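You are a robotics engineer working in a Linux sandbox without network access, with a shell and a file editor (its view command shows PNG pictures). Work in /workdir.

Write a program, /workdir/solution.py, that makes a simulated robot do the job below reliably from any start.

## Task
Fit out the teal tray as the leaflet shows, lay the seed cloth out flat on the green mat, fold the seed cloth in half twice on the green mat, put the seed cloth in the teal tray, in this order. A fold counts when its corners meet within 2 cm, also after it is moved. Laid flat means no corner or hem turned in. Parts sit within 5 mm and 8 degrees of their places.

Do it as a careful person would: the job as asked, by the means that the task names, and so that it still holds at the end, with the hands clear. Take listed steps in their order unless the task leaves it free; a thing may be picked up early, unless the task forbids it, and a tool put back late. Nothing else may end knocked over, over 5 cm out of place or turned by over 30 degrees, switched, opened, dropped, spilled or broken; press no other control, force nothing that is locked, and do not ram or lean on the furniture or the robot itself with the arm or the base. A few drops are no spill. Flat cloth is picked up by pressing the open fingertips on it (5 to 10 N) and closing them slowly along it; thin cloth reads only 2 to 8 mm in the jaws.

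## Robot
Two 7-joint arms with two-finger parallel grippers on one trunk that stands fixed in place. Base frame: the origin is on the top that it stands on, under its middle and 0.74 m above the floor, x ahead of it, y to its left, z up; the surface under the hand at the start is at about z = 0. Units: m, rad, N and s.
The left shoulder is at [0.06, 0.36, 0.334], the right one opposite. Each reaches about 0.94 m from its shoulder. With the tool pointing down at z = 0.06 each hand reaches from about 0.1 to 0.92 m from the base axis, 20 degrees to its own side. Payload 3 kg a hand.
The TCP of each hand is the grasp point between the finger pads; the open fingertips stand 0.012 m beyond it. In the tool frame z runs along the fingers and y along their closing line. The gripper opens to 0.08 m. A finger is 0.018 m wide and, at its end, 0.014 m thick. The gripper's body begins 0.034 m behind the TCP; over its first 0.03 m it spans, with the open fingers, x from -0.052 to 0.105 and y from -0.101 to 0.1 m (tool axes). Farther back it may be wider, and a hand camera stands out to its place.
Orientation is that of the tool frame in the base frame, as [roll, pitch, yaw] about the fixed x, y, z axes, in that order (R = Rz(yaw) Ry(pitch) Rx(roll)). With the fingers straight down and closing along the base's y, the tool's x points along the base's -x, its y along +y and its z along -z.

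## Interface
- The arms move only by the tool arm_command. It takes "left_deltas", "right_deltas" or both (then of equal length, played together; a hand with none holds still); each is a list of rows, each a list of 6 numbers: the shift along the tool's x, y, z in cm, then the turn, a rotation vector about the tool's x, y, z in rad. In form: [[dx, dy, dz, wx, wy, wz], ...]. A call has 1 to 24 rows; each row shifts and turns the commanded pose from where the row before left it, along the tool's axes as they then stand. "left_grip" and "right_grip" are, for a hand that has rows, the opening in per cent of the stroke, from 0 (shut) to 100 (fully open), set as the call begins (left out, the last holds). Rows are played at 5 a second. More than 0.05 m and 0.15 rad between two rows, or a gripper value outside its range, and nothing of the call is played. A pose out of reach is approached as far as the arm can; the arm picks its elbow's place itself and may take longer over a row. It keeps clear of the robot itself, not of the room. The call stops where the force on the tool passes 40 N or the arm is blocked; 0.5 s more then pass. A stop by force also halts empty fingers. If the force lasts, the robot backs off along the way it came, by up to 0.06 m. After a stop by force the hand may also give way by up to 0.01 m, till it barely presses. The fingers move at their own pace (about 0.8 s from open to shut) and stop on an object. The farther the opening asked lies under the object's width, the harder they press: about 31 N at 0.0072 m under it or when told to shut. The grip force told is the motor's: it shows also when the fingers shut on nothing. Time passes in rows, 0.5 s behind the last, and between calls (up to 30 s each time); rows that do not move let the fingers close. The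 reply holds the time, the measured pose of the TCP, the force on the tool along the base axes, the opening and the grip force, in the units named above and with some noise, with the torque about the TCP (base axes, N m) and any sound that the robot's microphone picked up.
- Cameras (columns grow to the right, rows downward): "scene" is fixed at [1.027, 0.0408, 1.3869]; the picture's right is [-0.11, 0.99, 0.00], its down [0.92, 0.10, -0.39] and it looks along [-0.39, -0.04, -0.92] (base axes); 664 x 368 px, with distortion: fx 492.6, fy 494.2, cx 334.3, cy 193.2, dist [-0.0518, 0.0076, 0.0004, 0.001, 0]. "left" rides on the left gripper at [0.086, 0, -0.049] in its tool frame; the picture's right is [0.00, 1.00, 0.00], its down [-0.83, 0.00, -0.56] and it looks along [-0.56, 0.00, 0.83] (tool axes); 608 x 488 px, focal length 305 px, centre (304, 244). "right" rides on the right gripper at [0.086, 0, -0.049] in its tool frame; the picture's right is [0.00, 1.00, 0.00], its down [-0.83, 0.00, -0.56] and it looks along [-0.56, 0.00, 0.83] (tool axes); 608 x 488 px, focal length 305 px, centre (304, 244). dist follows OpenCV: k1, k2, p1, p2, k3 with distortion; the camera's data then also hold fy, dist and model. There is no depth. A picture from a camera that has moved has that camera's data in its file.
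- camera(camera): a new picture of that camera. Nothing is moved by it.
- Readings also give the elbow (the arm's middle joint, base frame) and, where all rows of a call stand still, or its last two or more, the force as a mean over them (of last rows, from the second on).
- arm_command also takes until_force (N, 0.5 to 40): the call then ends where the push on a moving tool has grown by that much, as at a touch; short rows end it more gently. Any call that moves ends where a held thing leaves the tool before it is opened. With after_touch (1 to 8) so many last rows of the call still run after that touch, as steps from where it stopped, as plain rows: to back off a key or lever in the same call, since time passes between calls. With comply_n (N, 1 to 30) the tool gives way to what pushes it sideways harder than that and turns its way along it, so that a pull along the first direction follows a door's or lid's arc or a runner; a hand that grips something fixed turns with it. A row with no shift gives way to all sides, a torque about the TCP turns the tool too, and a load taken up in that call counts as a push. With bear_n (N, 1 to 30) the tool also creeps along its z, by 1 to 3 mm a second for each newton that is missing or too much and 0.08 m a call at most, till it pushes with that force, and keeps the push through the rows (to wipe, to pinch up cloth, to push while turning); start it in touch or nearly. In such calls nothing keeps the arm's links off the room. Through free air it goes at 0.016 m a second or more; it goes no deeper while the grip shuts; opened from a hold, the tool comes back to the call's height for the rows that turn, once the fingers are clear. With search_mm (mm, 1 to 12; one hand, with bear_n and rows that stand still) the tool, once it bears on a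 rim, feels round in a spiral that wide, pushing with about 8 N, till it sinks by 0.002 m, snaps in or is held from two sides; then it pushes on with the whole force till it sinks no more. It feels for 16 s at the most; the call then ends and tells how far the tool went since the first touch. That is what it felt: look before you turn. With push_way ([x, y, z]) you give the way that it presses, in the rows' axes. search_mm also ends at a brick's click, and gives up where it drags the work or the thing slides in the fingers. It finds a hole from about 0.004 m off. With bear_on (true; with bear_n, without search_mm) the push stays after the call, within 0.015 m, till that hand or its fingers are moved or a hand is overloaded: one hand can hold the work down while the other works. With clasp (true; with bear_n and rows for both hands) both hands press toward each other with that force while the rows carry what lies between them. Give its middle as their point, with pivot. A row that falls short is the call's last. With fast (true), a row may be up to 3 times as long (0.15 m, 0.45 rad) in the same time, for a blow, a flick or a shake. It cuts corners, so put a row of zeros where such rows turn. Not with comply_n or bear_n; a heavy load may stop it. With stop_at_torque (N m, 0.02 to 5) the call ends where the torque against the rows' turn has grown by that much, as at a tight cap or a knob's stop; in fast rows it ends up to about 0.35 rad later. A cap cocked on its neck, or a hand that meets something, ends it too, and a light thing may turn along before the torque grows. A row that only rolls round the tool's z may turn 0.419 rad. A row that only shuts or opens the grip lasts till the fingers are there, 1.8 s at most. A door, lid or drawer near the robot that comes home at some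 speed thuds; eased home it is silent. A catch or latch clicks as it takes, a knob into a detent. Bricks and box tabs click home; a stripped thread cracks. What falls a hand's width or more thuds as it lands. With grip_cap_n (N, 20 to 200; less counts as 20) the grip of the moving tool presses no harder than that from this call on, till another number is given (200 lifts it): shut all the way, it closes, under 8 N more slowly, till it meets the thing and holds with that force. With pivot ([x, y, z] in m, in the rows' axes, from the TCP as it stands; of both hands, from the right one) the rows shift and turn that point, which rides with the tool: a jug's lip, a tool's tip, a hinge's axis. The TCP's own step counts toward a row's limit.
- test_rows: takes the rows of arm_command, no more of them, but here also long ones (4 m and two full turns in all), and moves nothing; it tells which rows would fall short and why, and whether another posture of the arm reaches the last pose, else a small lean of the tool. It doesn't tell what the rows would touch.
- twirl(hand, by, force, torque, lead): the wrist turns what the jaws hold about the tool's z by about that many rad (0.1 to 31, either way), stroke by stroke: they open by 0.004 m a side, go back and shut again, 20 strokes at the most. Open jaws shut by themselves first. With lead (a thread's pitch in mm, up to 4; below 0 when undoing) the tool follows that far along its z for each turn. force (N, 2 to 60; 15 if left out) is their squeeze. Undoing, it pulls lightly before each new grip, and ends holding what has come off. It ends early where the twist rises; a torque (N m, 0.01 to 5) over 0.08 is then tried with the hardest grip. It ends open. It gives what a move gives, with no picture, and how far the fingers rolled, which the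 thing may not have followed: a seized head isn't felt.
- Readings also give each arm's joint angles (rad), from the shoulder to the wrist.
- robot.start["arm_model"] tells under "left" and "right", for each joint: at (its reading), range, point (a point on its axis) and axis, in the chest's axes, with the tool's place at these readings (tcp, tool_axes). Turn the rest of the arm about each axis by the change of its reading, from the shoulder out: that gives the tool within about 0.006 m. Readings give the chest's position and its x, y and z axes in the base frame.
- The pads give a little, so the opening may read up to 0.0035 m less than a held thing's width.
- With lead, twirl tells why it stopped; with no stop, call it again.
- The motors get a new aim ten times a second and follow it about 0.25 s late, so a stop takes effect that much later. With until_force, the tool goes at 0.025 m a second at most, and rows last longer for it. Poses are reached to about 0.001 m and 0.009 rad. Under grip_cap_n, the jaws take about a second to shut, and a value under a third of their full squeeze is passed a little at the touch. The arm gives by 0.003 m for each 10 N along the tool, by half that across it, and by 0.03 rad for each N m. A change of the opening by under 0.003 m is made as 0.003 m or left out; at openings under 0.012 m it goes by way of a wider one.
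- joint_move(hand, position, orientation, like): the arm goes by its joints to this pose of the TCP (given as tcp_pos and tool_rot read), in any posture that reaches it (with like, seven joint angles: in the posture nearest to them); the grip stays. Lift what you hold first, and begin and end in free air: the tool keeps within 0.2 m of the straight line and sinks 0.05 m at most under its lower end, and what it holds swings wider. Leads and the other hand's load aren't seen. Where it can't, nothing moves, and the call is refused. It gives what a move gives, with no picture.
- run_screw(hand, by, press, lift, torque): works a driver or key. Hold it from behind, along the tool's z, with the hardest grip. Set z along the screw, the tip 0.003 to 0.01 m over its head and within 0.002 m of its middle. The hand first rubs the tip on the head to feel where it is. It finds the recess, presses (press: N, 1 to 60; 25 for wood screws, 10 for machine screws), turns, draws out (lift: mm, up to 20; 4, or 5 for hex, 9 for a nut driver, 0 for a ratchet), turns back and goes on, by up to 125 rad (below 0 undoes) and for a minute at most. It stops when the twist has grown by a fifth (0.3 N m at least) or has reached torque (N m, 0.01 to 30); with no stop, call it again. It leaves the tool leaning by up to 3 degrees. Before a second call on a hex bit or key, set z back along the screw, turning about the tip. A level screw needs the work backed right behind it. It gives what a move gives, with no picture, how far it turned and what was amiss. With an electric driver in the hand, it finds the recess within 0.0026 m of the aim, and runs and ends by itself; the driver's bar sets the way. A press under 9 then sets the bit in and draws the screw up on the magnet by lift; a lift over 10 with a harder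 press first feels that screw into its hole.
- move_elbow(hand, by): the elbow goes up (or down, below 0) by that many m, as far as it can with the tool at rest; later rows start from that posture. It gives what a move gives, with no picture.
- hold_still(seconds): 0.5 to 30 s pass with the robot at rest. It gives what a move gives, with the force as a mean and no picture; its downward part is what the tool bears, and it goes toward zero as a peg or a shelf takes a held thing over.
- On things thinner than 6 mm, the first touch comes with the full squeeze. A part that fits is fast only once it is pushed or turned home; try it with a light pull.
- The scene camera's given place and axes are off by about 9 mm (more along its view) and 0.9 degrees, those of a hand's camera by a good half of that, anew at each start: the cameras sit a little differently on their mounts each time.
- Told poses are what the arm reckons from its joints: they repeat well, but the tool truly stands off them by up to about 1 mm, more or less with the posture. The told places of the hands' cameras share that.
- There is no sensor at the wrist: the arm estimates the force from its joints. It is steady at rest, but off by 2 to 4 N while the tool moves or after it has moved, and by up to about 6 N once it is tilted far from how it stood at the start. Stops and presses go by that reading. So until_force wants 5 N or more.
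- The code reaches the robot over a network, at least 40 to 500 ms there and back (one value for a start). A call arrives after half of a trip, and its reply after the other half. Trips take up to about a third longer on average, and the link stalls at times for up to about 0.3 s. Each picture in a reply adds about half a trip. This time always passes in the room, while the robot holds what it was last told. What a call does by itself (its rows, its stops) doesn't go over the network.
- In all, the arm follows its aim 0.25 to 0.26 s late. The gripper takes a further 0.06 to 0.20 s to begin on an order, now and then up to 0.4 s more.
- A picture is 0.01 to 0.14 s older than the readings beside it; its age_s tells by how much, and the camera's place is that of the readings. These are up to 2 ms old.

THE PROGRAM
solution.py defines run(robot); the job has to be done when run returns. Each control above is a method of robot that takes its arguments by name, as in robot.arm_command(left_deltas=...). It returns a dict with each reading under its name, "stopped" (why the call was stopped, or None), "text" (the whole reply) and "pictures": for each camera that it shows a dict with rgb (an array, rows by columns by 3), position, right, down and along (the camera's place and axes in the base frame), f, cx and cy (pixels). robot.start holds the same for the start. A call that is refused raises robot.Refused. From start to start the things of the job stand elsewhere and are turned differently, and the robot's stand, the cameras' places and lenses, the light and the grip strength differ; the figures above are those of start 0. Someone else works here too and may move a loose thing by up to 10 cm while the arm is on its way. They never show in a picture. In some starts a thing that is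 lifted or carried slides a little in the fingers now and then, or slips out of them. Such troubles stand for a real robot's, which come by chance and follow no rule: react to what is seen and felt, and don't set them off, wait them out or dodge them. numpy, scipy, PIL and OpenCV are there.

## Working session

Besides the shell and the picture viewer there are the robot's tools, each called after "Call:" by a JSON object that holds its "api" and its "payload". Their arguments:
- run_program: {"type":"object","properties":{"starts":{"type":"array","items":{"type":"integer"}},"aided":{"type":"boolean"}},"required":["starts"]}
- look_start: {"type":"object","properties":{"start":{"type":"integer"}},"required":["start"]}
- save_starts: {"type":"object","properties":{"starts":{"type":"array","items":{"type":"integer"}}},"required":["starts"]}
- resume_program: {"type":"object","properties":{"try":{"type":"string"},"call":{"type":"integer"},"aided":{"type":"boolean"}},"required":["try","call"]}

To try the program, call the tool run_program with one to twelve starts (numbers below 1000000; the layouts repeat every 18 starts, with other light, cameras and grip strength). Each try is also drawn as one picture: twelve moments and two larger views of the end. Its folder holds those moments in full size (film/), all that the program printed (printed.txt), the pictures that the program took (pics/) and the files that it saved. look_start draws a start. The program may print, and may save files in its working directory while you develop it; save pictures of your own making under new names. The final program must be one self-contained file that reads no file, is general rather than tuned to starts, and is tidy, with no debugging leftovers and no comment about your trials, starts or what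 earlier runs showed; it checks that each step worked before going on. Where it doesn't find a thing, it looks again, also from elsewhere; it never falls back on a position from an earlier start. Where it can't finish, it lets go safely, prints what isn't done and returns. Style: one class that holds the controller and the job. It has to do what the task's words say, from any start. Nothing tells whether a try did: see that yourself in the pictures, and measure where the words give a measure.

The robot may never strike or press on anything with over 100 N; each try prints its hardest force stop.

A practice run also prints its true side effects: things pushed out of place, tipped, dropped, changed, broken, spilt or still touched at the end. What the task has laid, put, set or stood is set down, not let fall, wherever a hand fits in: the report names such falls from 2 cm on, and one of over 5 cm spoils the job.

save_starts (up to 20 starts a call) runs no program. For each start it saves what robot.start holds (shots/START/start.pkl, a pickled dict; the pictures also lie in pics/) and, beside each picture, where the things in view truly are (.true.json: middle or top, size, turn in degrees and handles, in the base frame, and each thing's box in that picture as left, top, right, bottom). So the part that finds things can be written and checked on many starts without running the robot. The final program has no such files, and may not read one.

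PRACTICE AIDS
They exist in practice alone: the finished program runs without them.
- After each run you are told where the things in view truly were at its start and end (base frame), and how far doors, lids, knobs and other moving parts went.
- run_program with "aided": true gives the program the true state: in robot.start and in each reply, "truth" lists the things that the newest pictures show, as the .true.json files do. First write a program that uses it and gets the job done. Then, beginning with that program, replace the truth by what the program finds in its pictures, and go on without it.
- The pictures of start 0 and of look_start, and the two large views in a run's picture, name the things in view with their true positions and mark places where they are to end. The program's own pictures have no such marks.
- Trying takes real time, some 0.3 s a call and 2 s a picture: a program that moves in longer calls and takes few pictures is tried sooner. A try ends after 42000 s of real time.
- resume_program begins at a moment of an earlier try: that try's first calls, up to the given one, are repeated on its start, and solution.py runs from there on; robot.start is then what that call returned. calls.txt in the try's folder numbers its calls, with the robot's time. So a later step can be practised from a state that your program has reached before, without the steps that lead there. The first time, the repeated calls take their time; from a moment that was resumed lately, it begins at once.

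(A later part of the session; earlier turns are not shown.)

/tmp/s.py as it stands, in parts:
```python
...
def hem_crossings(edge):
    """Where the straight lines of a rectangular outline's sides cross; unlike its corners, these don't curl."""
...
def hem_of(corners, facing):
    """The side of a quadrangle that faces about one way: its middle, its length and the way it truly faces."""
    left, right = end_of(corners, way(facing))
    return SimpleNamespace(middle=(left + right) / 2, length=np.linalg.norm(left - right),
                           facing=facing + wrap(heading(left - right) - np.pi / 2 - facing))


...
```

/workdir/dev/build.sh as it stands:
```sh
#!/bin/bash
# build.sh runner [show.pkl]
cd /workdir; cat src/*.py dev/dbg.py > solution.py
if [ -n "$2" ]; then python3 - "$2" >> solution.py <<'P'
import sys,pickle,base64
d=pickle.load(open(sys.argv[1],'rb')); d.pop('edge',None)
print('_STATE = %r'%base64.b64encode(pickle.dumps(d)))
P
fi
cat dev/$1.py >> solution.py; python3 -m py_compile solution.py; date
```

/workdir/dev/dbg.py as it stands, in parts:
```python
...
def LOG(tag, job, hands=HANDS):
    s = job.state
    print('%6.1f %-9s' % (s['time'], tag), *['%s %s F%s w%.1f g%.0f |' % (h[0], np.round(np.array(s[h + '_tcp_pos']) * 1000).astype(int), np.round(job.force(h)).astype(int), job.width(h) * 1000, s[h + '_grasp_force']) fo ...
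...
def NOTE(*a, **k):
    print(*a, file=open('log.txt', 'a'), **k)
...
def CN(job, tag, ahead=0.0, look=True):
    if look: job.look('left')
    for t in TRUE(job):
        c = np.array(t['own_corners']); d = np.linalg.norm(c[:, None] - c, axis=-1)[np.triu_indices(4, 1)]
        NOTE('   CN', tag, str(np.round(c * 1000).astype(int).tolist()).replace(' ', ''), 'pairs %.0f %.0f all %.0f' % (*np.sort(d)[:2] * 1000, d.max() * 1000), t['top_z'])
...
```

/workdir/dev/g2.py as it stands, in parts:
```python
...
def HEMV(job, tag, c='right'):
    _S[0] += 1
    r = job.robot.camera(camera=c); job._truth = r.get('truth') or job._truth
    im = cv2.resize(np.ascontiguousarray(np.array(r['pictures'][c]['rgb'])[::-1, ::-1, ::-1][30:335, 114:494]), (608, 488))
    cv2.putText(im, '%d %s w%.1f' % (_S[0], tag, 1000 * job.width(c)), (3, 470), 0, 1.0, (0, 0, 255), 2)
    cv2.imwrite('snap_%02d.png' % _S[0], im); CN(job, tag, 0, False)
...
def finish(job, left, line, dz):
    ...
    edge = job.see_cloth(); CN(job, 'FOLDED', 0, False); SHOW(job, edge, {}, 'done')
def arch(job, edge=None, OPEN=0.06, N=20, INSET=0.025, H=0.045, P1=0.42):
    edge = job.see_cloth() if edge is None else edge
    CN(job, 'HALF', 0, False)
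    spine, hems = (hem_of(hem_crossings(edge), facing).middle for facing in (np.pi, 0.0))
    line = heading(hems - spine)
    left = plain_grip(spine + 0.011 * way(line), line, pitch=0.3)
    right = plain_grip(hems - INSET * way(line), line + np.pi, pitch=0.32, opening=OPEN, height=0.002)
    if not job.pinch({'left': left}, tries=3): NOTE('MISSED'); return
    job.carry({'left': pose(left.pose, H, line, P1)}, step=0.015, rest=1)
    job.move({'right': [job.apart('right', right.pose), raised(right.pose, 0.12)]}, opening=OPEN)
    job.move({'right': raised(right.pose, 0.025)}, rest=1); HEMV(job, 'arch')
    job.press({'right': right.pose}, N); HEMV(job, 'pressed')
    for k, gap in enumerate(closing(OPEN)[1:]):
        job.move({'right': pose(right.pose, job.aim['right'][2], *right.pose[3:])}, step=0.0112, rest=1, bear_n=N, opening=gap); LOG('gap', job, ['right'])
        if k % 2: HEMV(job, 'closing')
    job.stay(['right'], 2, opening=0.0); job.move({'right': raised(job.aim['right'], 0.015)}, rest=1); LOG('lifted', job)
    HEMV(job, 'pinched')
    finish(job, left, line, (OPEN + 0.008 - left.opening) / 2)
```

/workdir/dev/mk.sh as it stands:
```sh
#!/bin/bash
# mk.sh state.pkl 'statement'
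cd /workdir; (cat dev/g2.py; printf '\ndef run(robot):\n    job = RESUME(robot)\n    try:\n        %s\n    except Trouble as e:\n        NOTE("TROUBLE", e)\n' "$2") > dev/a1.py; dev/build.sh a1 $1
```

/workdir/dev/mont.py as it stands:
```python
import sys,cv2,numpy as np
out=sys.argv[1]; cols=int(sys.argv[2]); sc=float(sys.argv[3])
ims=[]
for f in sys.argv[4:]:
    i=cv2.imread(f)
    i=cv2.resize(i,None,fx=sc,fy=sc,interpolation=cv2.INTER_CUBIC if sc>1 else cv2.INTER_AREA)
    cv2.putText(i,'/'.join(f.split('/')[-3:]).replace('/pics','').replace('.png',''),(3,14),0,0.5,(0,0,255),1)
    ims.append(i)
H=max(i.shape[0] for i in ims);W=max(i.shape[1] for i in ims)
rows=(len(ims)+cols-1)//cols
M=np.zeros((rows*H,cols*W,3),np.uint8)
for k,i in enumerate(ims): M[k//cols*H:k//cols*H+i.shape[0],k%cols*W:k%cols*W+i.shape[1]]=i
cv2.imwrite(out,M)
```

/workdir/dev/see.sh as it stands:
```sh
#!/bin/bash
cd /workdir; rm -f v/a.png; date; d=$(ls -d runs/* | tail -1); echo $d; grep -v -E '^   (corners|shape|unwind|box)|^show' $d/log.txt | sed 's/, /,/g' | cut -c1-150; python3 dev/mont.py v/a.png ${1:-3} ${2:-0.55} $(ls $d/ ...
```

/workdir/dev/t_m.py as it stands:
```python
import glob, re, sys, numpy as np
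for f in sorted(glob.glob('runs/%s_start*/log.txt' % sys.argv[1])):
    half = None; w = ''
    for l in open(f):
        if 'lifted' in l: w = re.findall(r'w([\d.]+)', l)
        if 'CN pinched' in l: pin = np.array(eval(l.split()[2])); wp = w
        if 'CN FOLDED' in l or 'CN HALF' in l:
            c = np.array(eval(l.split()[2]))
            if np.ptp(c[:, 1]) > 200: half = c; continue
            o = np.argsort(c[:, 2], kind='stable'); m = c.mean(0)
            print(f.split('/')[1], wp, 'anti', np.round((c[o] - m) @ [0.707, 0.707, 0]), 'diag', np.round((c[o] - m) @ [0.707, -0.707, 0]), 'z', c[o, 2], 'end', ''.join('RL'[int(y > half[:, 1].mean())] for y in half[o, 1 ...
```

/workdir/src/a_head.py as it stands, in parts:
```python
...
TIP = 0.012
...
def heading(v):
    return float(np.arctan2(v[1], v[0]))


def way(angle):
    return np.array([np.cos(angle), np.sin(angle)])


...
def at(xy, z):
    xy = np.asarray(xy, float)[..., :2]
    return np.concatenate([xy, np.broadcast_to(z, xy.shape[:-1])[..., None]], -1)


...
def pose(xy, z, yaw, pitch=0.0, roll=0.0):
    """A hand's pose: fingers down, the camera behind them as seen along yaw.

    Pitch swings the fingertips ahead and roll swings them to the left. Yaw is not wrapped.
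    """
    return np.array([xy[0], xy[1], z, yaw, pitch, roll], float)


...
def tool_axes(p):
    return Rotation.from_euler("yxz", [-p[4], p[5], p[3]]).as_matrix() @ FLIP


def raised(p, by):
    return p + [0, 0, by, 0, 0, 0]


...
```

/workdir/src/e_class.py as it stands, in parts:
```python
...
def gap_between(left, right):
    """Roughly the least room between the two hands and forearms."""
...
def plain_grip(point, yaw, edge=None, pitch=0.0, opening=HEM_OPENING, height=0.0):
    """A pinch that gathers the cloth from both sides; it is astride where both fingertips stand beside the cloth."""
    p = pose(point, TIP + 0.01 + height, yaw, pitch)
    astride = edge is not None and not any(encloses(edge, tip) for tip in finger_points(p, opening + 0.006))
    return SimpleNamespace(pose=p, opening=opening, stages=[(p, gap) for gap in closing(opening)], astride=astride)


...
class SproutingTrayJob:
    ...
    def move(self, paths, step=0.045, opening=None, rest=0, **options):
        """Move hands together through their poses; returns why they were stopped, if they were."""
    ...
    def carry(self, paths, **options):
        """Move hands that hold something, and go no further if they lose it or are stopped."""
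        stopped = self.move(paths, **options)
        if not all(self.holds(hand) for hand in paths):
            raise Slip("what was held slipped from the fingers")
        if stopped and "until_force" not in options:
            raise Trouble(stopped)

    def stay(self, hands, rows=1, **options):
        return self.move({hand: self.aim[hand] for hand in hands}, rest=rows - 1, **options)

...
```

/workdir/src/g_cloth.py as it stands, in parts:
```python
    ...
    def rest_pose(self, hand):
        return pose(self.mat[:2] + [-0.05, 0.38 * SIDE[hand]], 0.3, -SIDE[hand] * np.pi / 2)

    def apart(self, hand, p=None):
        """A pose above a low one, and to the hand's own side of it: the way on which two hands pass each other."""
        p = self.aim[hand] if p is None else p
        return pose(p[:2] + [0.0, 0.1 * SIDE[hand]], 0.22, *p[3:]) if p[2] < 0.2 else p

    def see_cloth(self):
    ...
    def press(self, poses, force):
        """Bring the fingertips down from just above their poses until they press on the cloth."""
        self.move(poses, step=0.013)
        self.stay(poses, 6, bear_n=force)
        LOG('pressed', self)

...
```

View /workdir/v/a.png

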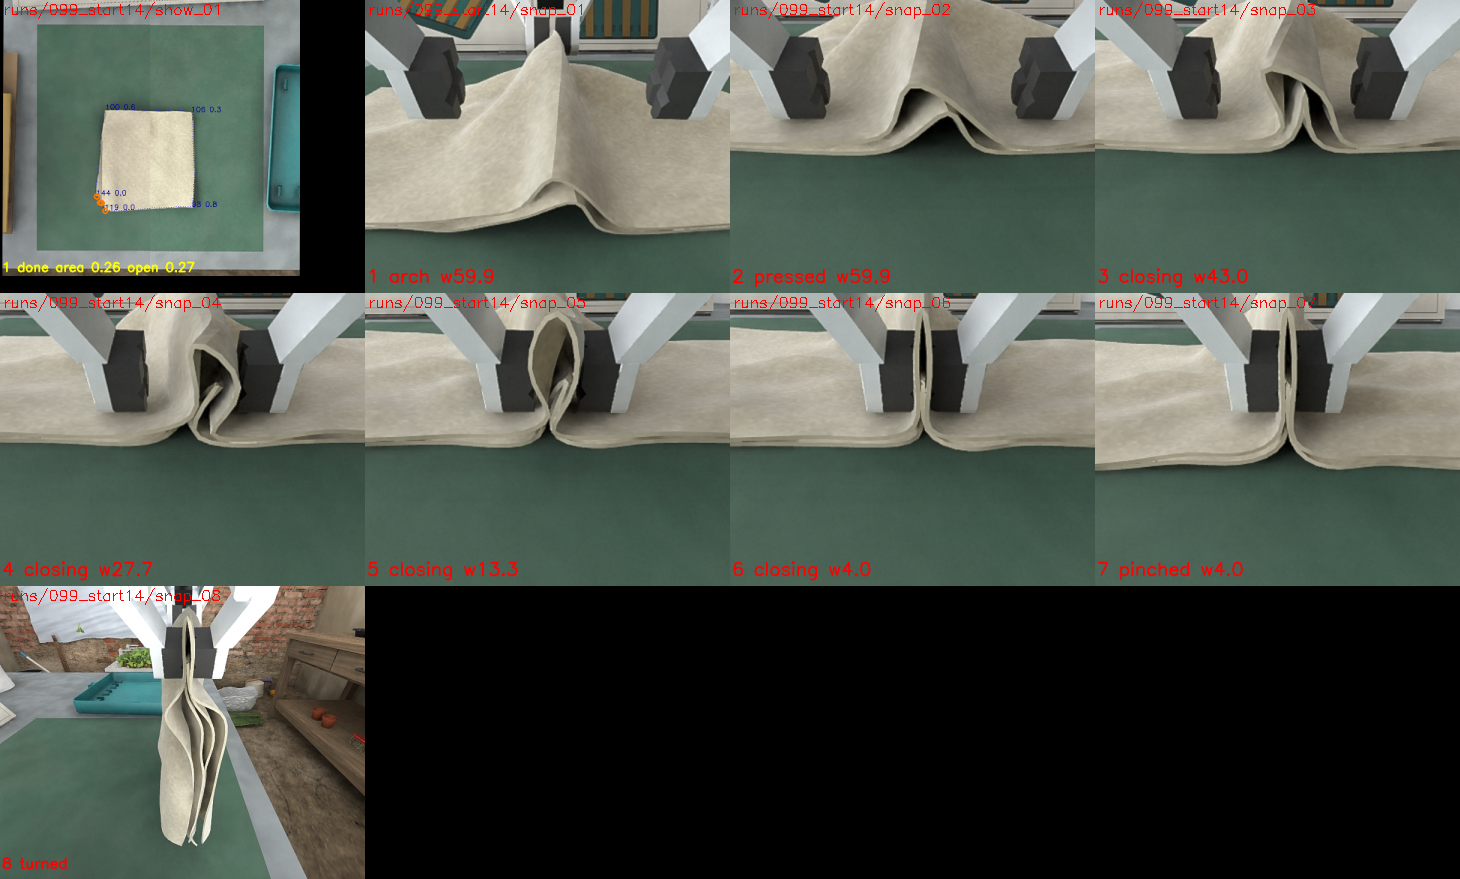

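```bash
cd /workdir && sed -i "s/; LOG('gap', job, \['right'\])//; s/if k % 2: HEMV(job, 'closing')/if k % 2 or OPEN < 0.04: HEMV(job, 'closing')/" dev/g2.py && dev/mk.sh runs/077_start14/show_10.pkl 'arch(job, OPEN=0.032, INSET=0.012, N=6)'
```

```text
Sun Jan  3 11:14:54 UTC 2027
```

Call:
{"api": "resume_program", "payload": {"try": "077_start14", "call": 159, "aided": true}}

```text
start 14: the program ran to its end; ended at 344 s after 49 calls; force stops 0; side effects: none; picture: runs/100_start14/film.png
truly, at the start (base frame, m): teal tray middle [0.507, 0.321, 0.016], turned 87.0 degrees; bamboo lath middle [0.511, -0.497, 0.011], turned 165.0 degrees; bamboo lath middle [0.546, -0.349, 0.022], turned 88.0 degrees; bamboo lath middle [0.548, -0.295, 0.022], turned 88.0 degrees; bamboo lath middle [0.549, -0.241, 0.022], turned 88.0 degrees; seed cloth middle [0.446, 0.018, 0.025], its own corners [[0.547, 0.01, 0.008], [0.459, 0.01, 0.001], [0.386, 0.028, 0.001], [0.476, -0.001, 0.039]], 16% lying open; green mat top [0.51, 0.005, 0.0], turned 90.0 degrees; teal tray top [0.514, 0.321, 0.016], turned 87.0 degrees; parts board middle [0.517, -0.321, 0.014], turned 88.0 degrees; leaflet middle [0.194, -0.019, 0.133], turned 93.0 degrees
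truly, at the end (base frame, m): teal tray middle [0.507, 0.321, 0.016], turned 87.0 degrees; bamboo lath middle [0.511, -0.497, 0.011], turned 165.0 degrees; bamboo lath middle [0.546, -0.349, 0.022], turned 88.0 degrees; bamboo lath middle [0.548, -0.295, 0.022], turned 88.0 degrees; bamboo lath middle [0.549, -0.241, 0.022], turned 88.0 degrees; white seed label middle [0.379, -0.286, 0.049], turned 88.0 degrees; seed cloth middle [0.563, 0.017, 0.012], its own corners [[0.625, -0.037, 0.006], [0.544, 0.008, 0.001], [0.554, 0.01, 0.001], [0.635, -0.063, 0.001]], 25% lying open; green mat top [0.51, 0.005, 0.0], turned 90.0 degrees; teal tray top [0.514, 0.321, 0.016], turned 87.0 degrees; parts board middle [0.517, -0.321, 0.014], turned 88.0 degrees; leaflet middle [0.194, -0.019, 0.133], turned 93.0 degrees
```

```bash
cd /workdir && dev/see.sh 5 0.45; python3 dev/t_m.py 100
```

```text
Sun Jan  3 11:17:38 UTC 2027
runs/100_start14
   CN HALF [[613,-153,2],[615,-148,1],[613,168,1],[614,164,2]] pairs 4 5 all 321 0.009
 285.4 pressed   l [471   5  16] F[-1  0  5] w43.6 g0 | r [ 460 -376  300] F[1 1 0] w79.9 g0 |  rt10
 293.1 pinch     l [468   6  16] F[-1 -1  8] w3.4 g32 | r [ 460 -376  300] F[2 1 0] w79.9 g0 |  rt28
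 295.2 lifted    l [468   7  27] F[ 1 -2  0] w3.4 g33 | r [ 460 -376  300] F[1 0 0] w79.9 g0 |  rt33
   CN arch [[594,-144,2],[597,-140,1],[592,159,1],[594,155,3]] pairs 5 5 all 303 0.05
 306.8 pressed   l [469   5  46] F[-1  0  1] w3.4 g33 | r [600   6  17] F[3 0 1] w32.4 g0 |  rt57
   CN pressed [[594,-144,2],[597,-140,1],[592,158,1],[593,154,2]] pairs 4 5 all 302 0.05
   CN closing [[594,-144,2],[597,-140,1],[593,156,1],[596,151,2]] pairs 5 6 all 300 0.05
   CN closing [[595,-141,2],[597,-139,1],[596,153,1],[599,148,2]] pairs 3 6 all 294 0.05
   CN closing [[597,-139,3],[597,-139,1],[600,150,1],[603,144,2]] pairs 2 7 all 289 0.05
   CN closing [[599,-136,1],[596,-140,1],[601,149,1],[605,142,1]] pairs 5 8 all 289 0.049
   CN closing [[599,-136,1],[596,-140,1],[601,149,1],[605,142,1]] pairs 5 8 all 289 0.05
 318.0 lifted    l [469   5  46] F[-1  0  1] w3.4 g33 | r [602   6  30] F[2 0 0] w2.3 g33 |  rt84
   CN pinched [[599,-136,1],[596,-140,1],[601,150,1],[604,143,2]] pairs 5 8 all 290 0.05
   CN turned [[613,-56,22],[554,-11,1],[608,-4,1],[659,-62,30]] pairs 47 54 all 120 0.18
   CN laid [[624,-38,9],[544,7,1],[554,10,1],[633,-63,1]] pairs 10 28 all 113 0.037
   CN FOLDED [[625,-37,6],[544,8,1],[554,10,1],[635,-63,1]] pairs 10 28 all 115 0.037
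100_start14 ['3.4', '2.3'] anti [-12.  -4.   2.  13.] diag [-52. -47.  62.  37.] z [1 1 1 6] end RLLR drawn in [ 8 18 21 17]
```

View /workdir/v/a.png

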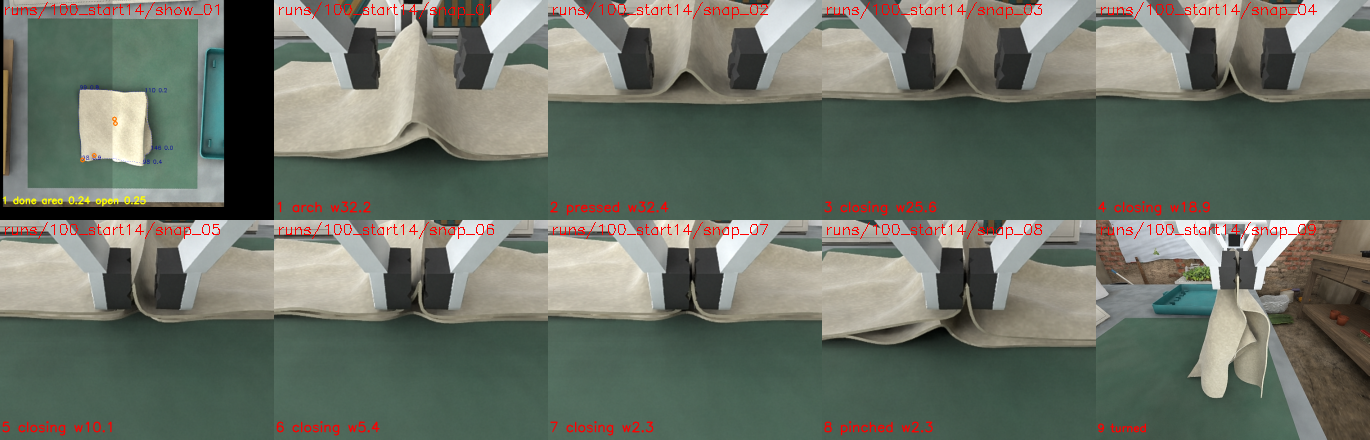

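```bash
cd /workdir && python3 - <<'E'
import cv2, numpy as np
ims=[cv2.imread('runs/100_start14/snap_%02d.png'%k)[40:380] for k in (1,2,8)]+[cv2.imread('runs/099_start14/snap_%02d.png'%k)[0:340] for k in (4,)]
cv2.imwrite('v/a.png', np.vstack([np.hstack(ims[:2]),np.hstack(ims[2:])]))
E
```

```text
(no output)
```

View /workdir/v/a.png

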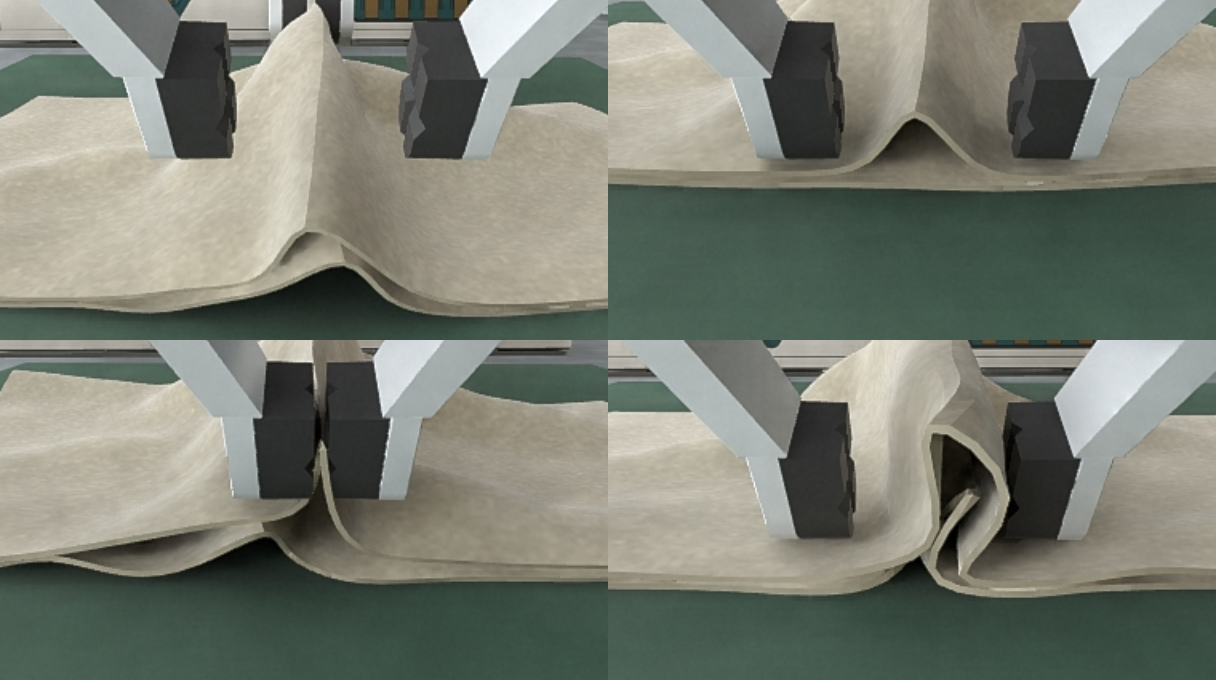

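```bash
cd /workdir && for s in 6 11 4; do echo start $s; awk '/CN FOLDED/{n++} n==1||(n==2&&/CN FOLDED/)' runs/077_start$s/log.txt | grep -E 'pressed|pinch |lifted|CN ' | sed 's/, /,/g; s/  */ /g' | cut -c1-135; done
```

```text
start 6
 CN FOLDED [[612,162,7],[611,162,8],[614,-146,7],[614,-149,1]] pairs 1 7 all 311 0.013
 428.8 pressed l [471 4 17] F[ 0 -1 4] w43.7 g0 | r [ 459 -376 300] F[0 2 2] w79.7 g0 | rt809
 436.3 pinch l [469 5 17] F[2 0 2] w6.5 g3 | r [ 459 -376 300] F[0 2 2] w79.7 g0 | stopped in row 2 (left hand): the held thing left th
 437.2 lifted l [469 5 31] F[ 1 -1 1] w6.5 g4 | r [ 459 -376 300] F[0 2 2] w79.7 g0 | rt832
 447.9 pressed l [470 5 45] F[ 1 -1 0] w6.5 g3 | r [588 5 17] F[0 0 5] w69.8 g0 | rt857
 459.2 pinch l [470 5 45] F[ 1 -1 0] w6.5 g3 | r [591 5 17] F[-3 2 11] w6.3 g8 | rt889
 460.2 lifted l [470 4 45] F[ 1 -1 0] w6.5 g3 | r [590 4 28] F[-2 1 2] w6.1 g7 | rt892
 CN pinched [[612,126,7],[612,125,8],[613,-113,8],[613,-116,1]] pairs 1 8 all 242 0.047
 CN turned [[636,-77,32],[642,-72,34],[617,-68,35],[627,-74,31]] pairs 8 10 all 25 0.188
 CN laid [[620,-77,13],[621,-75,13],[617,-77,1],[619,-77,10]] pairs 2 3 all 13 0.046
 CN FOLDED [[620,-78,13],[620,-76,13],[617,-77,1],[619,-77,10]] pairs 2 3 all 12 0.016
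start 11
 CN FOLDED [[616,215,5],[616,214,3],[615,-104,1],[616,-100,6]] pairs 2 6 all 319 0.011
 276.2 pressed l [474 56 16] F[0 1 3] w44.1 g0 | r [ 462 -324 301] F[-1 0 -1] w80.1 g0 | rt620
 284.6 pinch l [471 56 16] F[-2 1 7] w6.6 g7 | r [ 462 -324 301] F[-1 0 -1] w80.1 g0 | rt641
 285.8 lifted l [471 56 29] F[-1 0 1] w6.3 g7 | r [ 462 -324 301] F[-1 0 -1] w80.1 g0 | rt644
 295.7 pressed l [471 55 45] F[1 0 0] w6.3 g7 | r [593 56 17] F[ 0 -1 5] w69.9 g0 | rt671
 308.6 pinch l [471 55 45] F[1 0 0] w6.3 g7 | r [594 56 17] F[-1 1 8] w6.6 g7 | rt713
 309.7 lifted l [471 55 45] F[1 0 0] w6.3 g6 | r [593 55 27] F[ 0 0 -1] w6.3 g7 | rt717
 CN pinched [[614,178,6],[615,177,3],[615,-69,1],[617,-65,6]] pairs 3 7 all 247 0.048
 CN turned [[642,-16,29],[629,-17,26],[625,-21,25],[619,-21,33]] pairs 6 10 all 24 0.19
 CN laid [[626,-25,11],[625,-24,8],[624,-22,5],[621,-22,1]] pairs 3 4 all 12 0.043
 CN FOLDED [[625,-25,11],[626,-24,8],[624,-22,5],[621,-22,1]] pairs 3 4 all 11 0.015
start 4
 CN FOLDED [[616,-105,3],[616,-99,4],[613,215,3],[613,213,1]] pairs 3 6 all 320 0.022
 274.3 pressed l [474 52 16] F[-1 0 4] w43.9 g0 | r [ 461 -325 300] F[-1 0 1] w79.7 g0 | rt602
 282.9 pinch l [473 53 16] F[ 1 -1 1] w6.2 g4 | r [ 461 -325 300] F[-1 0 1] w79.7 g0 | stopped in row 2 (left hand): the held thing lef
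 284.3 lifted l [473 53 31] F[ 0 0 -1] w6.2 g4 | r [ 461 -325 300] F[-1 0 0] w79.7 g0 | rt626
 296.5 pressed l [473 52 45] F[-1 2 -1] w6.2 g4 | r [589 54 17] F[ 3 -1 2] w69.6 g0 | rt657
 309.5 pinch l [474 52 45] F[ 0 2 -1] w3.1 g37 | r [591 54 18] F[ 0 -1 2] w6.0 g0 | stopped in row 2 (right hand): the held thing left 
 310.8 lifted l [473 52 45] F[ 0 2 -1] w3.1 g37 | r [591 54 32] F[1 0 0] w3.8 g37 | rt700
 CN pinched [[609,-82,2],[613,-69,3],[616,178,3],[616,176,1]] pairs 3 14 all 260 0.049
 CN turned [[640,-14,21],[593,-17,42],[652,-26,32],[646,-26,30]] pairs 6 16 all 61 0.188
 CN laid [[631,-17,2],[617,-23,1],[627,-27,3],[628,-26,1]] pairs 2 10 all 15 0.043
 CN FOLDED [[631,-17,2],[618,-22,1],[627,-27,3],[628,-26,1]] pairs 2 10 all 14 0.031
```

```bash
cd /workdir && ls runs/077_start11 | head -30 | tr '\n' ' '; grep -n -A22 'def gather' dev/old/src_075/g_cloth.py; grep -n -A3 'def closing' dev/old/src_075/a_head.py; awk '$0 ~ /^ *[0-9]+/' runs/077_start11/calls.txt | awk '{t=$0} /29[5-9]\.|30[0-9]\./{print substr($0,1,200)}' | head -20
```

```text
calls.txt film film.png log.txt pics printed.txt show_01.pkl show_01.png show_02.pkl show_02.png show_03.pkl show_03.png show_04.pkl show_04.png show_05.pkl show_05.png show_06.pkl show_06.png show_07.pkl show_07.png show_08.pkl show_08.png show_09.pkl show_09.png show_10.pkl show_10.png solution.py 56:    def gather(self, grips, force):
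57-        """Press the open fingertips on the cloth, close them slowly along it and lift a little."""
58-        pressing = {hand: grip for hand, grip in grips.items() if not grip.astride}
59-        for hand in grips.keys() - pressing.keys():
60-            self.lower(hand, raised(grips[hand].pose, -0.0088), 0.008)
61-            for _, gap in grips[hand].stages[1:]:
62-                self.stay([hand], 1, opening=gap)
63-        if pressing:
64-            self.press({hand: grip.pose for hand, grip in pressing.items()}, force)
65-        for stage in zip(*(grip.stages[1:] for grip in pressing.values())):
66-            if self.move({hand: pose(p, self.aim[hand][2], *p[3:]) for hand, (p, _) in zip(pressing, stage)}, step=0.0112, rest=1,
67-                         bear_n=force, **{hand + "_grip": 100 * gap / STROKE for hand, (_, gap) in zip(pressing, stage)}):
68-                break
69-        LOG('pinch', self)
70-        self.move({hand: raised(self.aim[hand], 0.015) for hand in grips}, opening=0.0, rest=1)
71-        LOG('lifted', self)
72-
73-    def pinch(self, grips, least=0.0008, tries=1, helped=False):
74-        """Pinch the cloth up with one hand or both; returns whether they hold enough of it.
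75-
76-        A hand that has no grip to make is taken out of the way, unless it helps.
77-        """
78-        paths = {} if helped else {hand: [self.rest_pose(hand)] * 2 for hand in HANDS}
161 295.7 s arm_command
162 297.3 s arm_command
163 298.9 s arm_command
164 300.2 s arm_command
165 301.9 s arm_command
166 303.5 s arm_command
167 305.2 s arm_command
168 306.3 s arm_command
169 307.4 s arm_command
170 308.6 s arm_command
171 309.7 s arm_command
172 309.9 s camera
```

```bash
cd /workdir && diff <(cat dev/old/src_075/*.py) runs/077_start11/solution.py | grep -v '^> *\(NOTE\|def [A-Z]\)' | head -60 | cut -c1-200
```

```text
1521c1521
<             except Slip:
---
>             except Trouble:
1529c1529
<         """After a slip, trail the cloth out with a hand that still holds it."""
---
>         """After a slip or a stop, trail the cloth out with a hand that still holds it."""
1533c1533
<             try:
---
>             with suppress(Trouble):
1535,1536d1534
<             except Slip:
<                 pass
1544a1543
>         Where the cloth is out of square, the line is turned to bring its corners nearer together.
1549c1548
<         middle, line = (left + right) / 2, heading(left - right)
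---
>         middle, line = (left + right) / 2, heading(left - right) + 0.7 * skew_of(edge) / CLOTH
1572c1571
<     def fold_again(self, edge, rear):
---
>     def fold_again(self, edge):
1575c1574
<         The rear hand raises the spine first. That arches both layers, so that the front hand gathers both.
---
>         The left hand raises the spine first. That arches both layers, so that the right hand gathers both.
1578d1576
<         front, side = OTHER[rear], SIDE[rear]
1581,1584c1579,1582
<         grips = {rear: plain_grip(spine + 0.011 * way(line), line, pitch=0.3),
<                  front: plain_grip(hems - 0.025 * way(line), line + side * np.pi, pitch=0.32, opening=WIDE_OPENING, height=0.004)}
<         SHOW(self, edge, {h: g.pose for h, g in grips.items()}, 'fold')
<         if not all(self.can_press(hand, grip.pose, grip.opening) for hand, grip in grips.items()):
---
>         left = plain_grip(spine + 0.011 * way(line), line, pitch=0.3)
>         right = plain_grip(hems - 0.025 * way(line), line + np.pi, pitch=0.32, opening=WIDE_OPENING, height=0.002)
>         SHOW(self, edge, {'left': left.pose, 'right': right.pose}, 'fold')
>         if not (self.can_press("left", left.pose, left.opening) and self.can_press("right", right.pose, right.opening)):
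1586c1584
<         if not self.pinch({rear: grips[rear]}, tries=3):
---
>         if not self.pinch({"left": left}, tries=3):
1588,1591c1586,1589
<         self.carry({rear: pose(grips[rear].pose, 0.045, line, 0.42)}, step=0.015, rest=1)
<         if not self.pinch({front: grips[front]}, FOUR_LAYERS, tries=3, helped=True):
<             self.move({rear: grips[rear].pose}, step=0.015)
<             self.let_go([rear])
---
>         self.carry({"left": pose(left.pose, 0.045, line, 0.42)}, step=0.015, rest=1)
>         if not self.pinch({"right": right}, FOUR_LAYERS, tries=3, helped=True):
>             self.move({"left": left.pose}, step=0.015)
>             self.let_go(["left"])
1595,1596c1593,1594
<         middle, turn = grips[rear].pose[:2] + span / 2 * way(line), line + side * np.pi / 2
<         gathered = (WIDE_OPENING + 0.008 - HEM_OPENING) / 2
---
>         middle, turn = left.pose[:2] + span / 2 * way(line), line + np.pi / 2
```

```bash
cd /workdir && grep -n -A8 'def plain_grip' runs/077_start11/solution.py | cut -c1-170; grep -n -B1 -A2 "LOG('pinch'" runs/077_start11/solution.py | cut -c1-170; grep -h ' lifted ' runs/077_start*/log.txt | grep -o 'w[0-9.]* g[0-9]*' | awk '{w=substr($1,2); g=substr($2,2); if (w+0<20) print (w+0>5?"wide":"narrow"), (g+0<12?"soft":"hard")}' | sort | uniq -c
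```

```text
787:def plain_grip(point, yaw, edge=None, pitch=0.0, opening=HEM_OPENING, height=0.0):
788-    """A pinch that gathers the cloth from both sides; it is astride where both fingertips stand beside the cloth."""
789-    p = pose(point, TIP + 0.01 + height, yaw, pitch)
790-    astride = edge is not None and not any(encloses(edge, tip) for tip in finger_points(p, opening + 0.006))
791-    return SimpleNamespace(pose=p, opening=opening, stages=[(p, gap) for gap in closing(opening)], astride=astride)
792-
793-
794-def stroke_to(hem, outward, yaw):
795-    """The poses of a stroke out over a hem, each with its opening.
1345-                break
1346:        LOG('pinch', self)
1347-        self.move({hand: raised(self.aim[hand], 0.015) for hand in grips}, opening=0.0, rest=1)
1348-        LOG('lifted', self)
    213 narrow hard
      1 narrow soft
      5 wide hard
     12 wide soft
```

```bash
cd /workdir && python3 - <<'E'
s = open('dev/g2.py').read()
s = s[:s.index('def arch')] + '''def soft(job, hand, grip, N, LAST, STEP=0.009, view=False):
    job.move({hand: [job.apart(hand, grip.pose), raised(grip.pose, 0.12)]}, opening=grip.opening)
    job.move({hand: raised(grip.pose, 0.025)}, rest=1)
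    if view: HEMV(job, 'arch')
    job.press({hand: grip.pose}, N)
    if view: HEMV(job, 'pressed')
    gaps = np.linspace(grip.opening, LAST, round(grip.opening / STEP) + 1)[1:]
    for k, gap in enumerate(gaps):
        job.stay([hand], 2, opening=gap)
        if view and (len(gaps) - 1 - k) % (len(gaps) // 3) == 0: HEMV(job, 'closing')
    LOG('pinch', job, [hand])
    job.move({hand: raised(job.aim[hand], 0.015)}, rest=1); LOG('lifted', job)
def arch(job, edge=None, OPEN=0.07, N=8, INSET=0.025, H=0.045, P0=0.3, P1=0.42, LAST=0.0055, STEP=0.009, DX=0.0):
    edge = job.see_cloth() if edge is None else edge
    CN(job, 'HALF', 0, False)
    spine, hems = (hem_of(hem_crossings(edge), facing).middle for facing in (np.pi, 0.0))
    line = heading(hems - spine)
    left = plain_grip(spine + 0.011 * way(line), line, pitch=P0)
    right = plain_grip(hems - INSET * way(line), line + np.pi, pitch=0.32, opening=OPEN, height=0.002)
    job.move({'right': job.rest_pose('right')})
    soft(job, 'left', left, 8, LAST)
    job.carry({'left': pose(left.pose[:2] + DX * way(line), H, line, P1)}, step=0.015, rest=1)
    soft(job, 'right', right, N, LAST, STEP, True)
    HEMV(job, 'pinched')
    finish(job, left, line, (OPEN + 0.008 - left.opening) / 2)
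'''
open('dev/g2.py','w').write(s)
E
dev/mk.sh runs/077_start14/show_10.pkl 'arch(job)'
```

```text
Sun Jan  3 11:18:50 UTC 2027
```

Call:
{"api": "resume_program", "payload": {"try": "077_start14", "call": 159, "aided": true}}

```text
start 14: the program ran to its end; ended at 350 s after 49 calls; force stops 0; side effects: none; picture: runs/101_start14/film.png
truly, at the start (base frame, m): teal tray middle [0.507, 0.321, 0.016], turned 87.0 degrees; bamboo lath middle [0.511, -0.497, 0.011], turned 165.0 degrees; bamboo lath middle [0.546, -0.349, 0.022], turned 88.0 degrees; bamboo lath middle [0.548, -0.295, 0.022], turned 88.0 degrees; bamboo lath middle [0.549, -0.241, 0.022], turned 88.0 degrees; seed cloth middle [0.446, 0.018, 0.025], its own corners [[0.547, 0.01, 0.008], [0.459, 0.01, 0.001], [0.386, 0.028, 0.001], [0.476, -0.001, 0.039]], 16% lying open; green mat top [0.51, 0.005, 0.0], turned 90.0 degrees; teal tray top [0.514, 0.321, 0.016], turned 87.0 degrees; parts board middle [0.517, -0.321, 0.014], turned 88.0 degrees; leaflet middle [0.194, -0.019, 0.133], turned 93.0 degrees
truly, at the end (base frame, m): teal tray middle [0.507, 0.321, 0.016], turned 87.0 degrees; bamboo lath middle [0.511, -0.497, 0.011], turned 165.0 degrees; bamboo lath middle [0.546, -0.349, 0.022], turned 88.0 degrees; bamboo lath middle [0.548, -0.295, 0.022], turned 88.0 degrees; bamboo lath middle [0.549, -0.241, 0.022], turned 88.0 degrees; white seed label middle [0.379, -0.286, 0.049], turned 88.0 degrees; seed cloth middle [0.547, -0.003, 0.004], its own corners [[0.617, -0.078, 0.002], [0.619, -0.077, 0.006], [0.637, -0.063, 0.001], [0.625, -0.072, 0.007]], 27% lying open; green mat top [0.51, 0.005, 0.0], turned 90.0 degrees; teal tray top [0.514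, 0.321, 0.016], turned 87.0 degrees; parts board middle [0.517, -0.321, 0.014], turned 88.0 degrees; leaflet middle [0.194, -0.019, 0.133], turned 93.0 degrees
```

```bash
cd /workdir && dev/see.sh 5 0.45; python3 dev/t_m.py 101
```

```text
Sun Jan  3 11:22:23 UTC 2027
runs/101_start14
   CN HALF [[613,-153,2],[615,-148,1],[613,168,1],[614,164,2]] pairs 4 5 all 321 0.009
 287.5 pressed   l [472   5  16] F[-1  1  5] w43.6 g0 | r [ 460 -376  300] F[2 1 0] w79.9 g0 |  rt14
 294.6 pinch     l [471   5  16] F[ 0 -1  8] w5.4 g5 |  rt34
 295.7 lifted    l [471   6  28] F[0 1 0] w5.2 g5 | r [ 460 -376  300] F[2 1 0] w79.9 g0 |  rt38
   CN arch [[597,-143,2],[600,-139,1],[594,158,1],[595,154,3]] pairs 5 5 all 301 0.048
 307.1 pressed   l [468   5  45] F[-1  0  0] w5.2 g5 | r [587   6  17] F[2 0 4] w70.0 g0 |  rt72
   CN pressed [[597,-143,2],[600,-139,1],[594,158,1],[595,154,3]] pairs 5 5 all 301 0.048
   CN closing [[602,-134,2],[604,-131,1],[598,150,1],[599,145,2]] pairs 4 5 all 284 0.048
   CN closing [[608,-125,2],[610,-121,1],[604,141,1],[605,136,2]] pairs 5 5 all 266 0.048
   CN closing [[613,-115,2],[614,-113,1],[606,139,1],[608,128,2]] pairs 2 11 all 254 0.048
 320.5 SHORT right [5.87e-01 6.00e-03 1.70e-02 3.14e+00 3.14e-01 1.00e-03] off 1 [ 0.63  0.88 -0.08  1.54  0.27  1.01 -2.74] [0.3019,-0.1901,0.4722] s
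   CN closing [[614,-115,2],[615,-113,1],[606,141,1],[609,129,2]] pairs 2 12 all 256 0.045
 320.5 pinch     r [587   6  18] F[2 0 6] w5.8 g2 | stopped in row 2 (right hand): the held thing left the tool; the commanded pose is now the measure
 321.9 lifted    l [468   5  45] F[-1  0  1] w5.2 g2 | r [588   7  32] F[1 1 0] w5.8 g2 |  rt119
   CN pinched [[614,-117,2],[615,-114,1],[605,142,1],[608,130,2]] pairs 3 12 all 259 0.05
   CN turned [[621,-73,32],[632,-74,30],[629,-62,12],[633,-72,30]] pairs 2 11 all 24 0.186
   CN laid [[616,-78,2],[618,-77,6],[637,-63,1],[625,-72,6]] pairs 5 9 all 26 0.039
   CN FOLDED [[617,-78,2],[619,-77,6],[637,-63,1],[625,-72,7]] pairs 5 8 all 25 0.016
101_start14 ['5.2', '5.8'] anti [16. -9. -7.  1.] diag [ 2. -1. -1.  0.] z [1 2 6 7] end LRRL drawn in [26 36 34 34]
```

View /workdir/v/a.png

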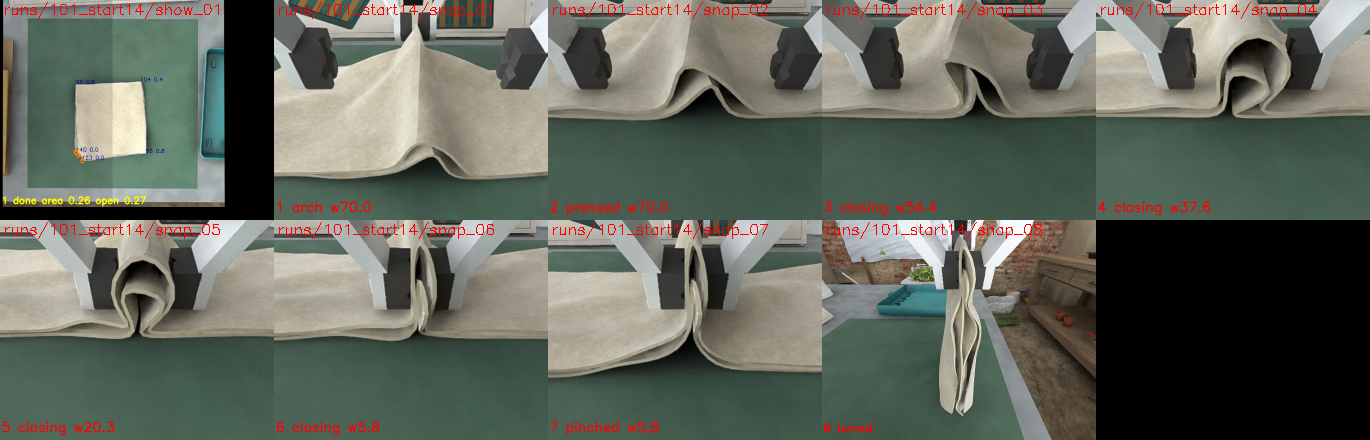

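```bash
cd /workdir && cat >> dev/g2.py <<'E'
def tent(job, edge=None, stages=((0.07, 0.38), (0.1, 0.38)), P0=0.3, U=0.11, DEEP=0.02, OPEN=0.044, LAST=0.0055, PR=0.35):
    edge = job.see_cloth() if edge is None else edge
    CN(job, 'HALF', 0, False)
    spine, hems = (hem_of(hem_crossings(edge), facing).middle for facing in (np.pi, 0.0))
    line = heading(hems - spine)
    left = plain_grip(spine + 0.011 * way(line), line, pitch=P0)
    job.move({'right': job.rest_pose('right')})
    soft(job, 'left', left, 8, LAST)
    view = pose(hems - 0.015 * way(line), 0.085, line + np.pi, PR)
    job.move({'right': [job.apart('right', view), raised(view, 0.06), view]}, opening=0.08)
    for H, P1 in stages:
        job.carry({'left': pose(left.pose, H, line, P1)}, step=0.01, rest=1); HEMV(job, '%.2f %.1f' % (H, P1))
    if not U: return
    slope = np.arcsin((H - 0.01) / 0.158)
    top = at(spine + U * np.cos(slope) * way(line), H + 0.01 - U * np.sin(slope))
    p = pose(top, top[2], line + np.pi, PR); p[:3] += (DEEP - TIP) * tool_axes(p)[:, 2]
    NOTE('gap', gap_between(job.aim['left'], p), p.round(3))
    q = p.copy(); q[:3] -= 0.035 * tool_axes(p)[:, 2]
    job.move({'right': q}, opening=OPEN, rest=1); job.move({'right': p}, step=0.012, rest=1); HEMV(job, 'astride')
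    for gap in np.linspace(OPEN, LAST, 4)[1:]: job.stay(['right'], 2, opening=gap); HEMV(job, 'closing')
    LOG('lifted', job); CN(job, 'pinched', 0, False)
    job.carry({'left': pose(left.pose, H, line, 0.4), 'right': pose(spine + (U - 0.003) * way(line), H, line + np.pi, 0.4)}, step=0.012, rest=1)
    finish(job, left, line, DEEP - 0.022)
E
dev/mk.sh runs/077_start14/show_10.pkl 'tent(job)'
```

```text
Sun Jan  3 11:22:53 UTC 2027
```

Call:
{"api": "resume_program", "payload": {"try": "077_start14", "call": 159, "aided": true}}

```text
start 14: the program ran to its end; ended at 350 s after 44 calls; force stops 0; side effects: none; picture: runs/102_start14/film.png
truly, at the start (base frame, m): teal tray middle [0.507, 0.321, 0.016], turned 87.0 degrees; bamboo lath middle [0.511, -0.497, 0.011], turned 165.0 degrees; bamboo lath middle [0.546, -0.349, 0.022], turned 88.0 degrees; bamboo lath middle [0.548, -0.295, 0.022], turned 88.0 degrees; bamboo lath middle [0.549, -0.241, 0.022], turned 88.0 degrees; seed cloth middle [0.446, 0.018, 0.025], its own corners [[0.547, 0.01, 0.008], [0.459, 0.01, 0.001], [0.386, 0.028, 0.001], [0.476, -0.001, 0.039]], 16% lying open; green mat top [0.51, 0.005, 0.0], turned 90.0 degrees; teal tray top [0.514, 0.321, 0.016], turned 87.0 degrees; parts board middle [0.517, -0.321, 0.014], turned 88.0 degrees; leaflet middle [0.194, -0.019, 0.133], turned 93.0 degrees
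truly, at the end (base frame, m): teal tray middle [0.507, 0.321, 0.016], turned 87.0 degrees; bamboo lath middle [0.511, -0.497, 0.011], turned 165.0 degrees; bamboo lath middle [0.546, -0.349, 0.022], turned 88.0 degrees; bamboo lath middle [0.548, -0.295, 0.022], turned 88.0 degrees; bamboo lath middle [0.549, -0.241, 0.022], turned 88.0 degrees; white seed label middle [0.379, -0.286, 0.049], turned 88.0 degrees; seed cloth middle [0.531, -0.031, 0.004], its own corners [[0.569, -0.128, 0.002], [0.575, -0.126, 0.009], [0.589, -0.119, 0.002], [0.592, -0.103, 0.008]], 27% lying open; green mat top [0.51, 0.005, 0.0], turned 90.0 degrees; teal tray top [0.514, 0.321, 0.016], turned 87.0 degrees; parts board middle [0.517, -0.321, 0.014], turned 88.0 degrees; leaflet middle [0.194, -0.019, 0.133], turned 93.0 degrees
```

```bash
cd /workdir && dev/see.sh 4 0.5; python3 dev/t_m.py 102
```

```text
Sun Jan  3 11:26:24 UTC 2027
runs/102_start14
   CN HALF [[613,-153,2],[615,-148,1],[613,168,1],[614,164,2]] pairs 4 5 all 321 0.009
 287.5 pressed   l [472   5  17] F[-1  0  5] w43.6 g0 | r [ 460 -375  300] F[2 1 0] w79.9 g0 |  rt14
 295.1 pinch     l [472   4  17] F[0 0 8] w5.4 g4 |  rt31
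 296.2 lifted    l [471   6  28] F[0 1 1] w5.2 g4 | r [ 460 -375  300] F[2 1 0] w79.9 g0 |  rt34
   CN 0.07 0.4 [[589,-133,2],[592,-129,1],[588,149,1],[589,144,3]] pairs 5 5 all 282 0.072
   CN 0.10 0.4 [[578,-112,2],[581,-109,1],[576,127,1],[577,123,3]] pairs 4 5 all 239 0.102
gap 0.022920310409613637 [0.545 0.006 0.04  3.143 0.35  0.   ]
   CN astride [[578,-110,2],[581,-106,1],[576,126,1],[577,122,3]] pairs 5 5 all 236 0.102
   CN closing [[577,-109,2],[580,-105,1],[576,125,1],[577,121,3]] pairs 5 5 all 234 0.102
   CN closing [[577,-106,2],[580,-102,1],[576,120,1],[577,116,3]] pairs 5 5 all 226 0.102
   CN closing [[578,-90,4],[577,-89,1],[573,108,1],[575,105,2]] pairs 3 4 all 198 0.102
 317.9 lifted    l [469   6 100] F[-1 -1  1] w5.2 g4 | r [545   5  40] F[3 0 0] w5.0 g0 |  rt100
   CN pinched [[578,-90,4],[577,-89,1],[573,108,1],[575,105,2]] pairs 3 4 all 198 0.102
   CN turned [[607,-101,56],[639,-100,52],[638,-85,39],[649,-76,46]] pairs 16 20 all 50 0.196
   CN laid [[568,-127,2],[574,-125,9],[589,-117,3],[593,-99,10]] pairs 9 18 all 38 0.057
   CN FOLDED [[569,-128,2],[575,-126,9],[589,-119,2],[592,-103,8]] pairs 9 17 all 34 0.022
102_start14 ['5.2', '5.0'] anti [-15.   5.  19.  -9.] diag [-2.  5. -4.  1.] z [2 2 8 9] end RLLR drawn in [63 60 59 59]
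```

View /workdir/v/a.png

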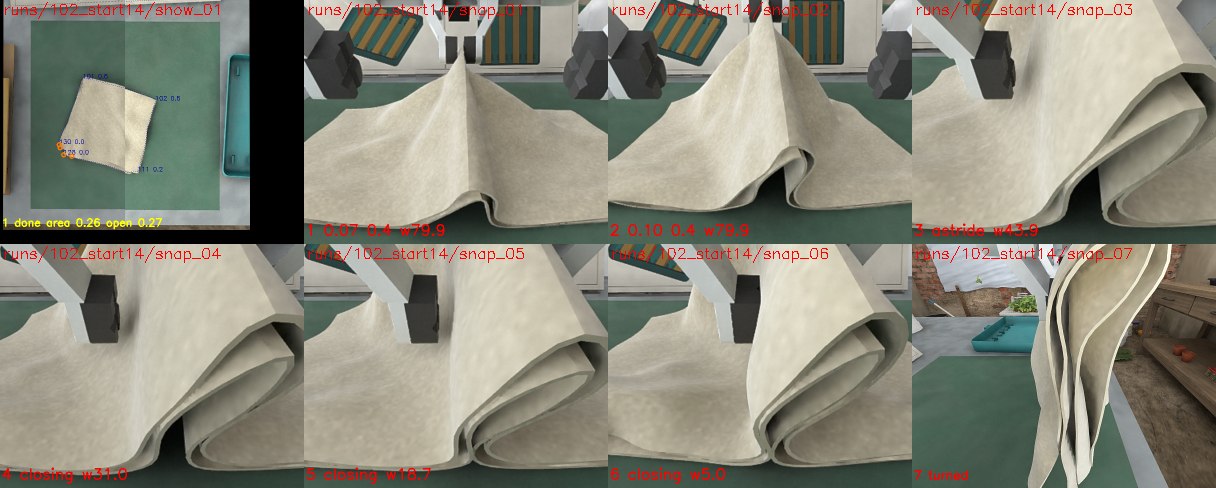

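```bash
cd /workdir && sed -i 's/slope = np.arcsin((H - 0.01) \/ 0.158)/slope = np.arcsin((H + 0.008 - np.interp(H, (0.045, 0.07, 0.1), (0.017, 0.03, 0.05))) \/ 0.158)/' dev/g2.py && dev/mk.sh runs/077_start14/show_10.pkl 'tent(job, stages=((0.07, 0.45),), U=0.1, DEEP=0.022, PR=0.38)'
```

```text
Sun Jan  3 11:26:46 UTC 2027
```

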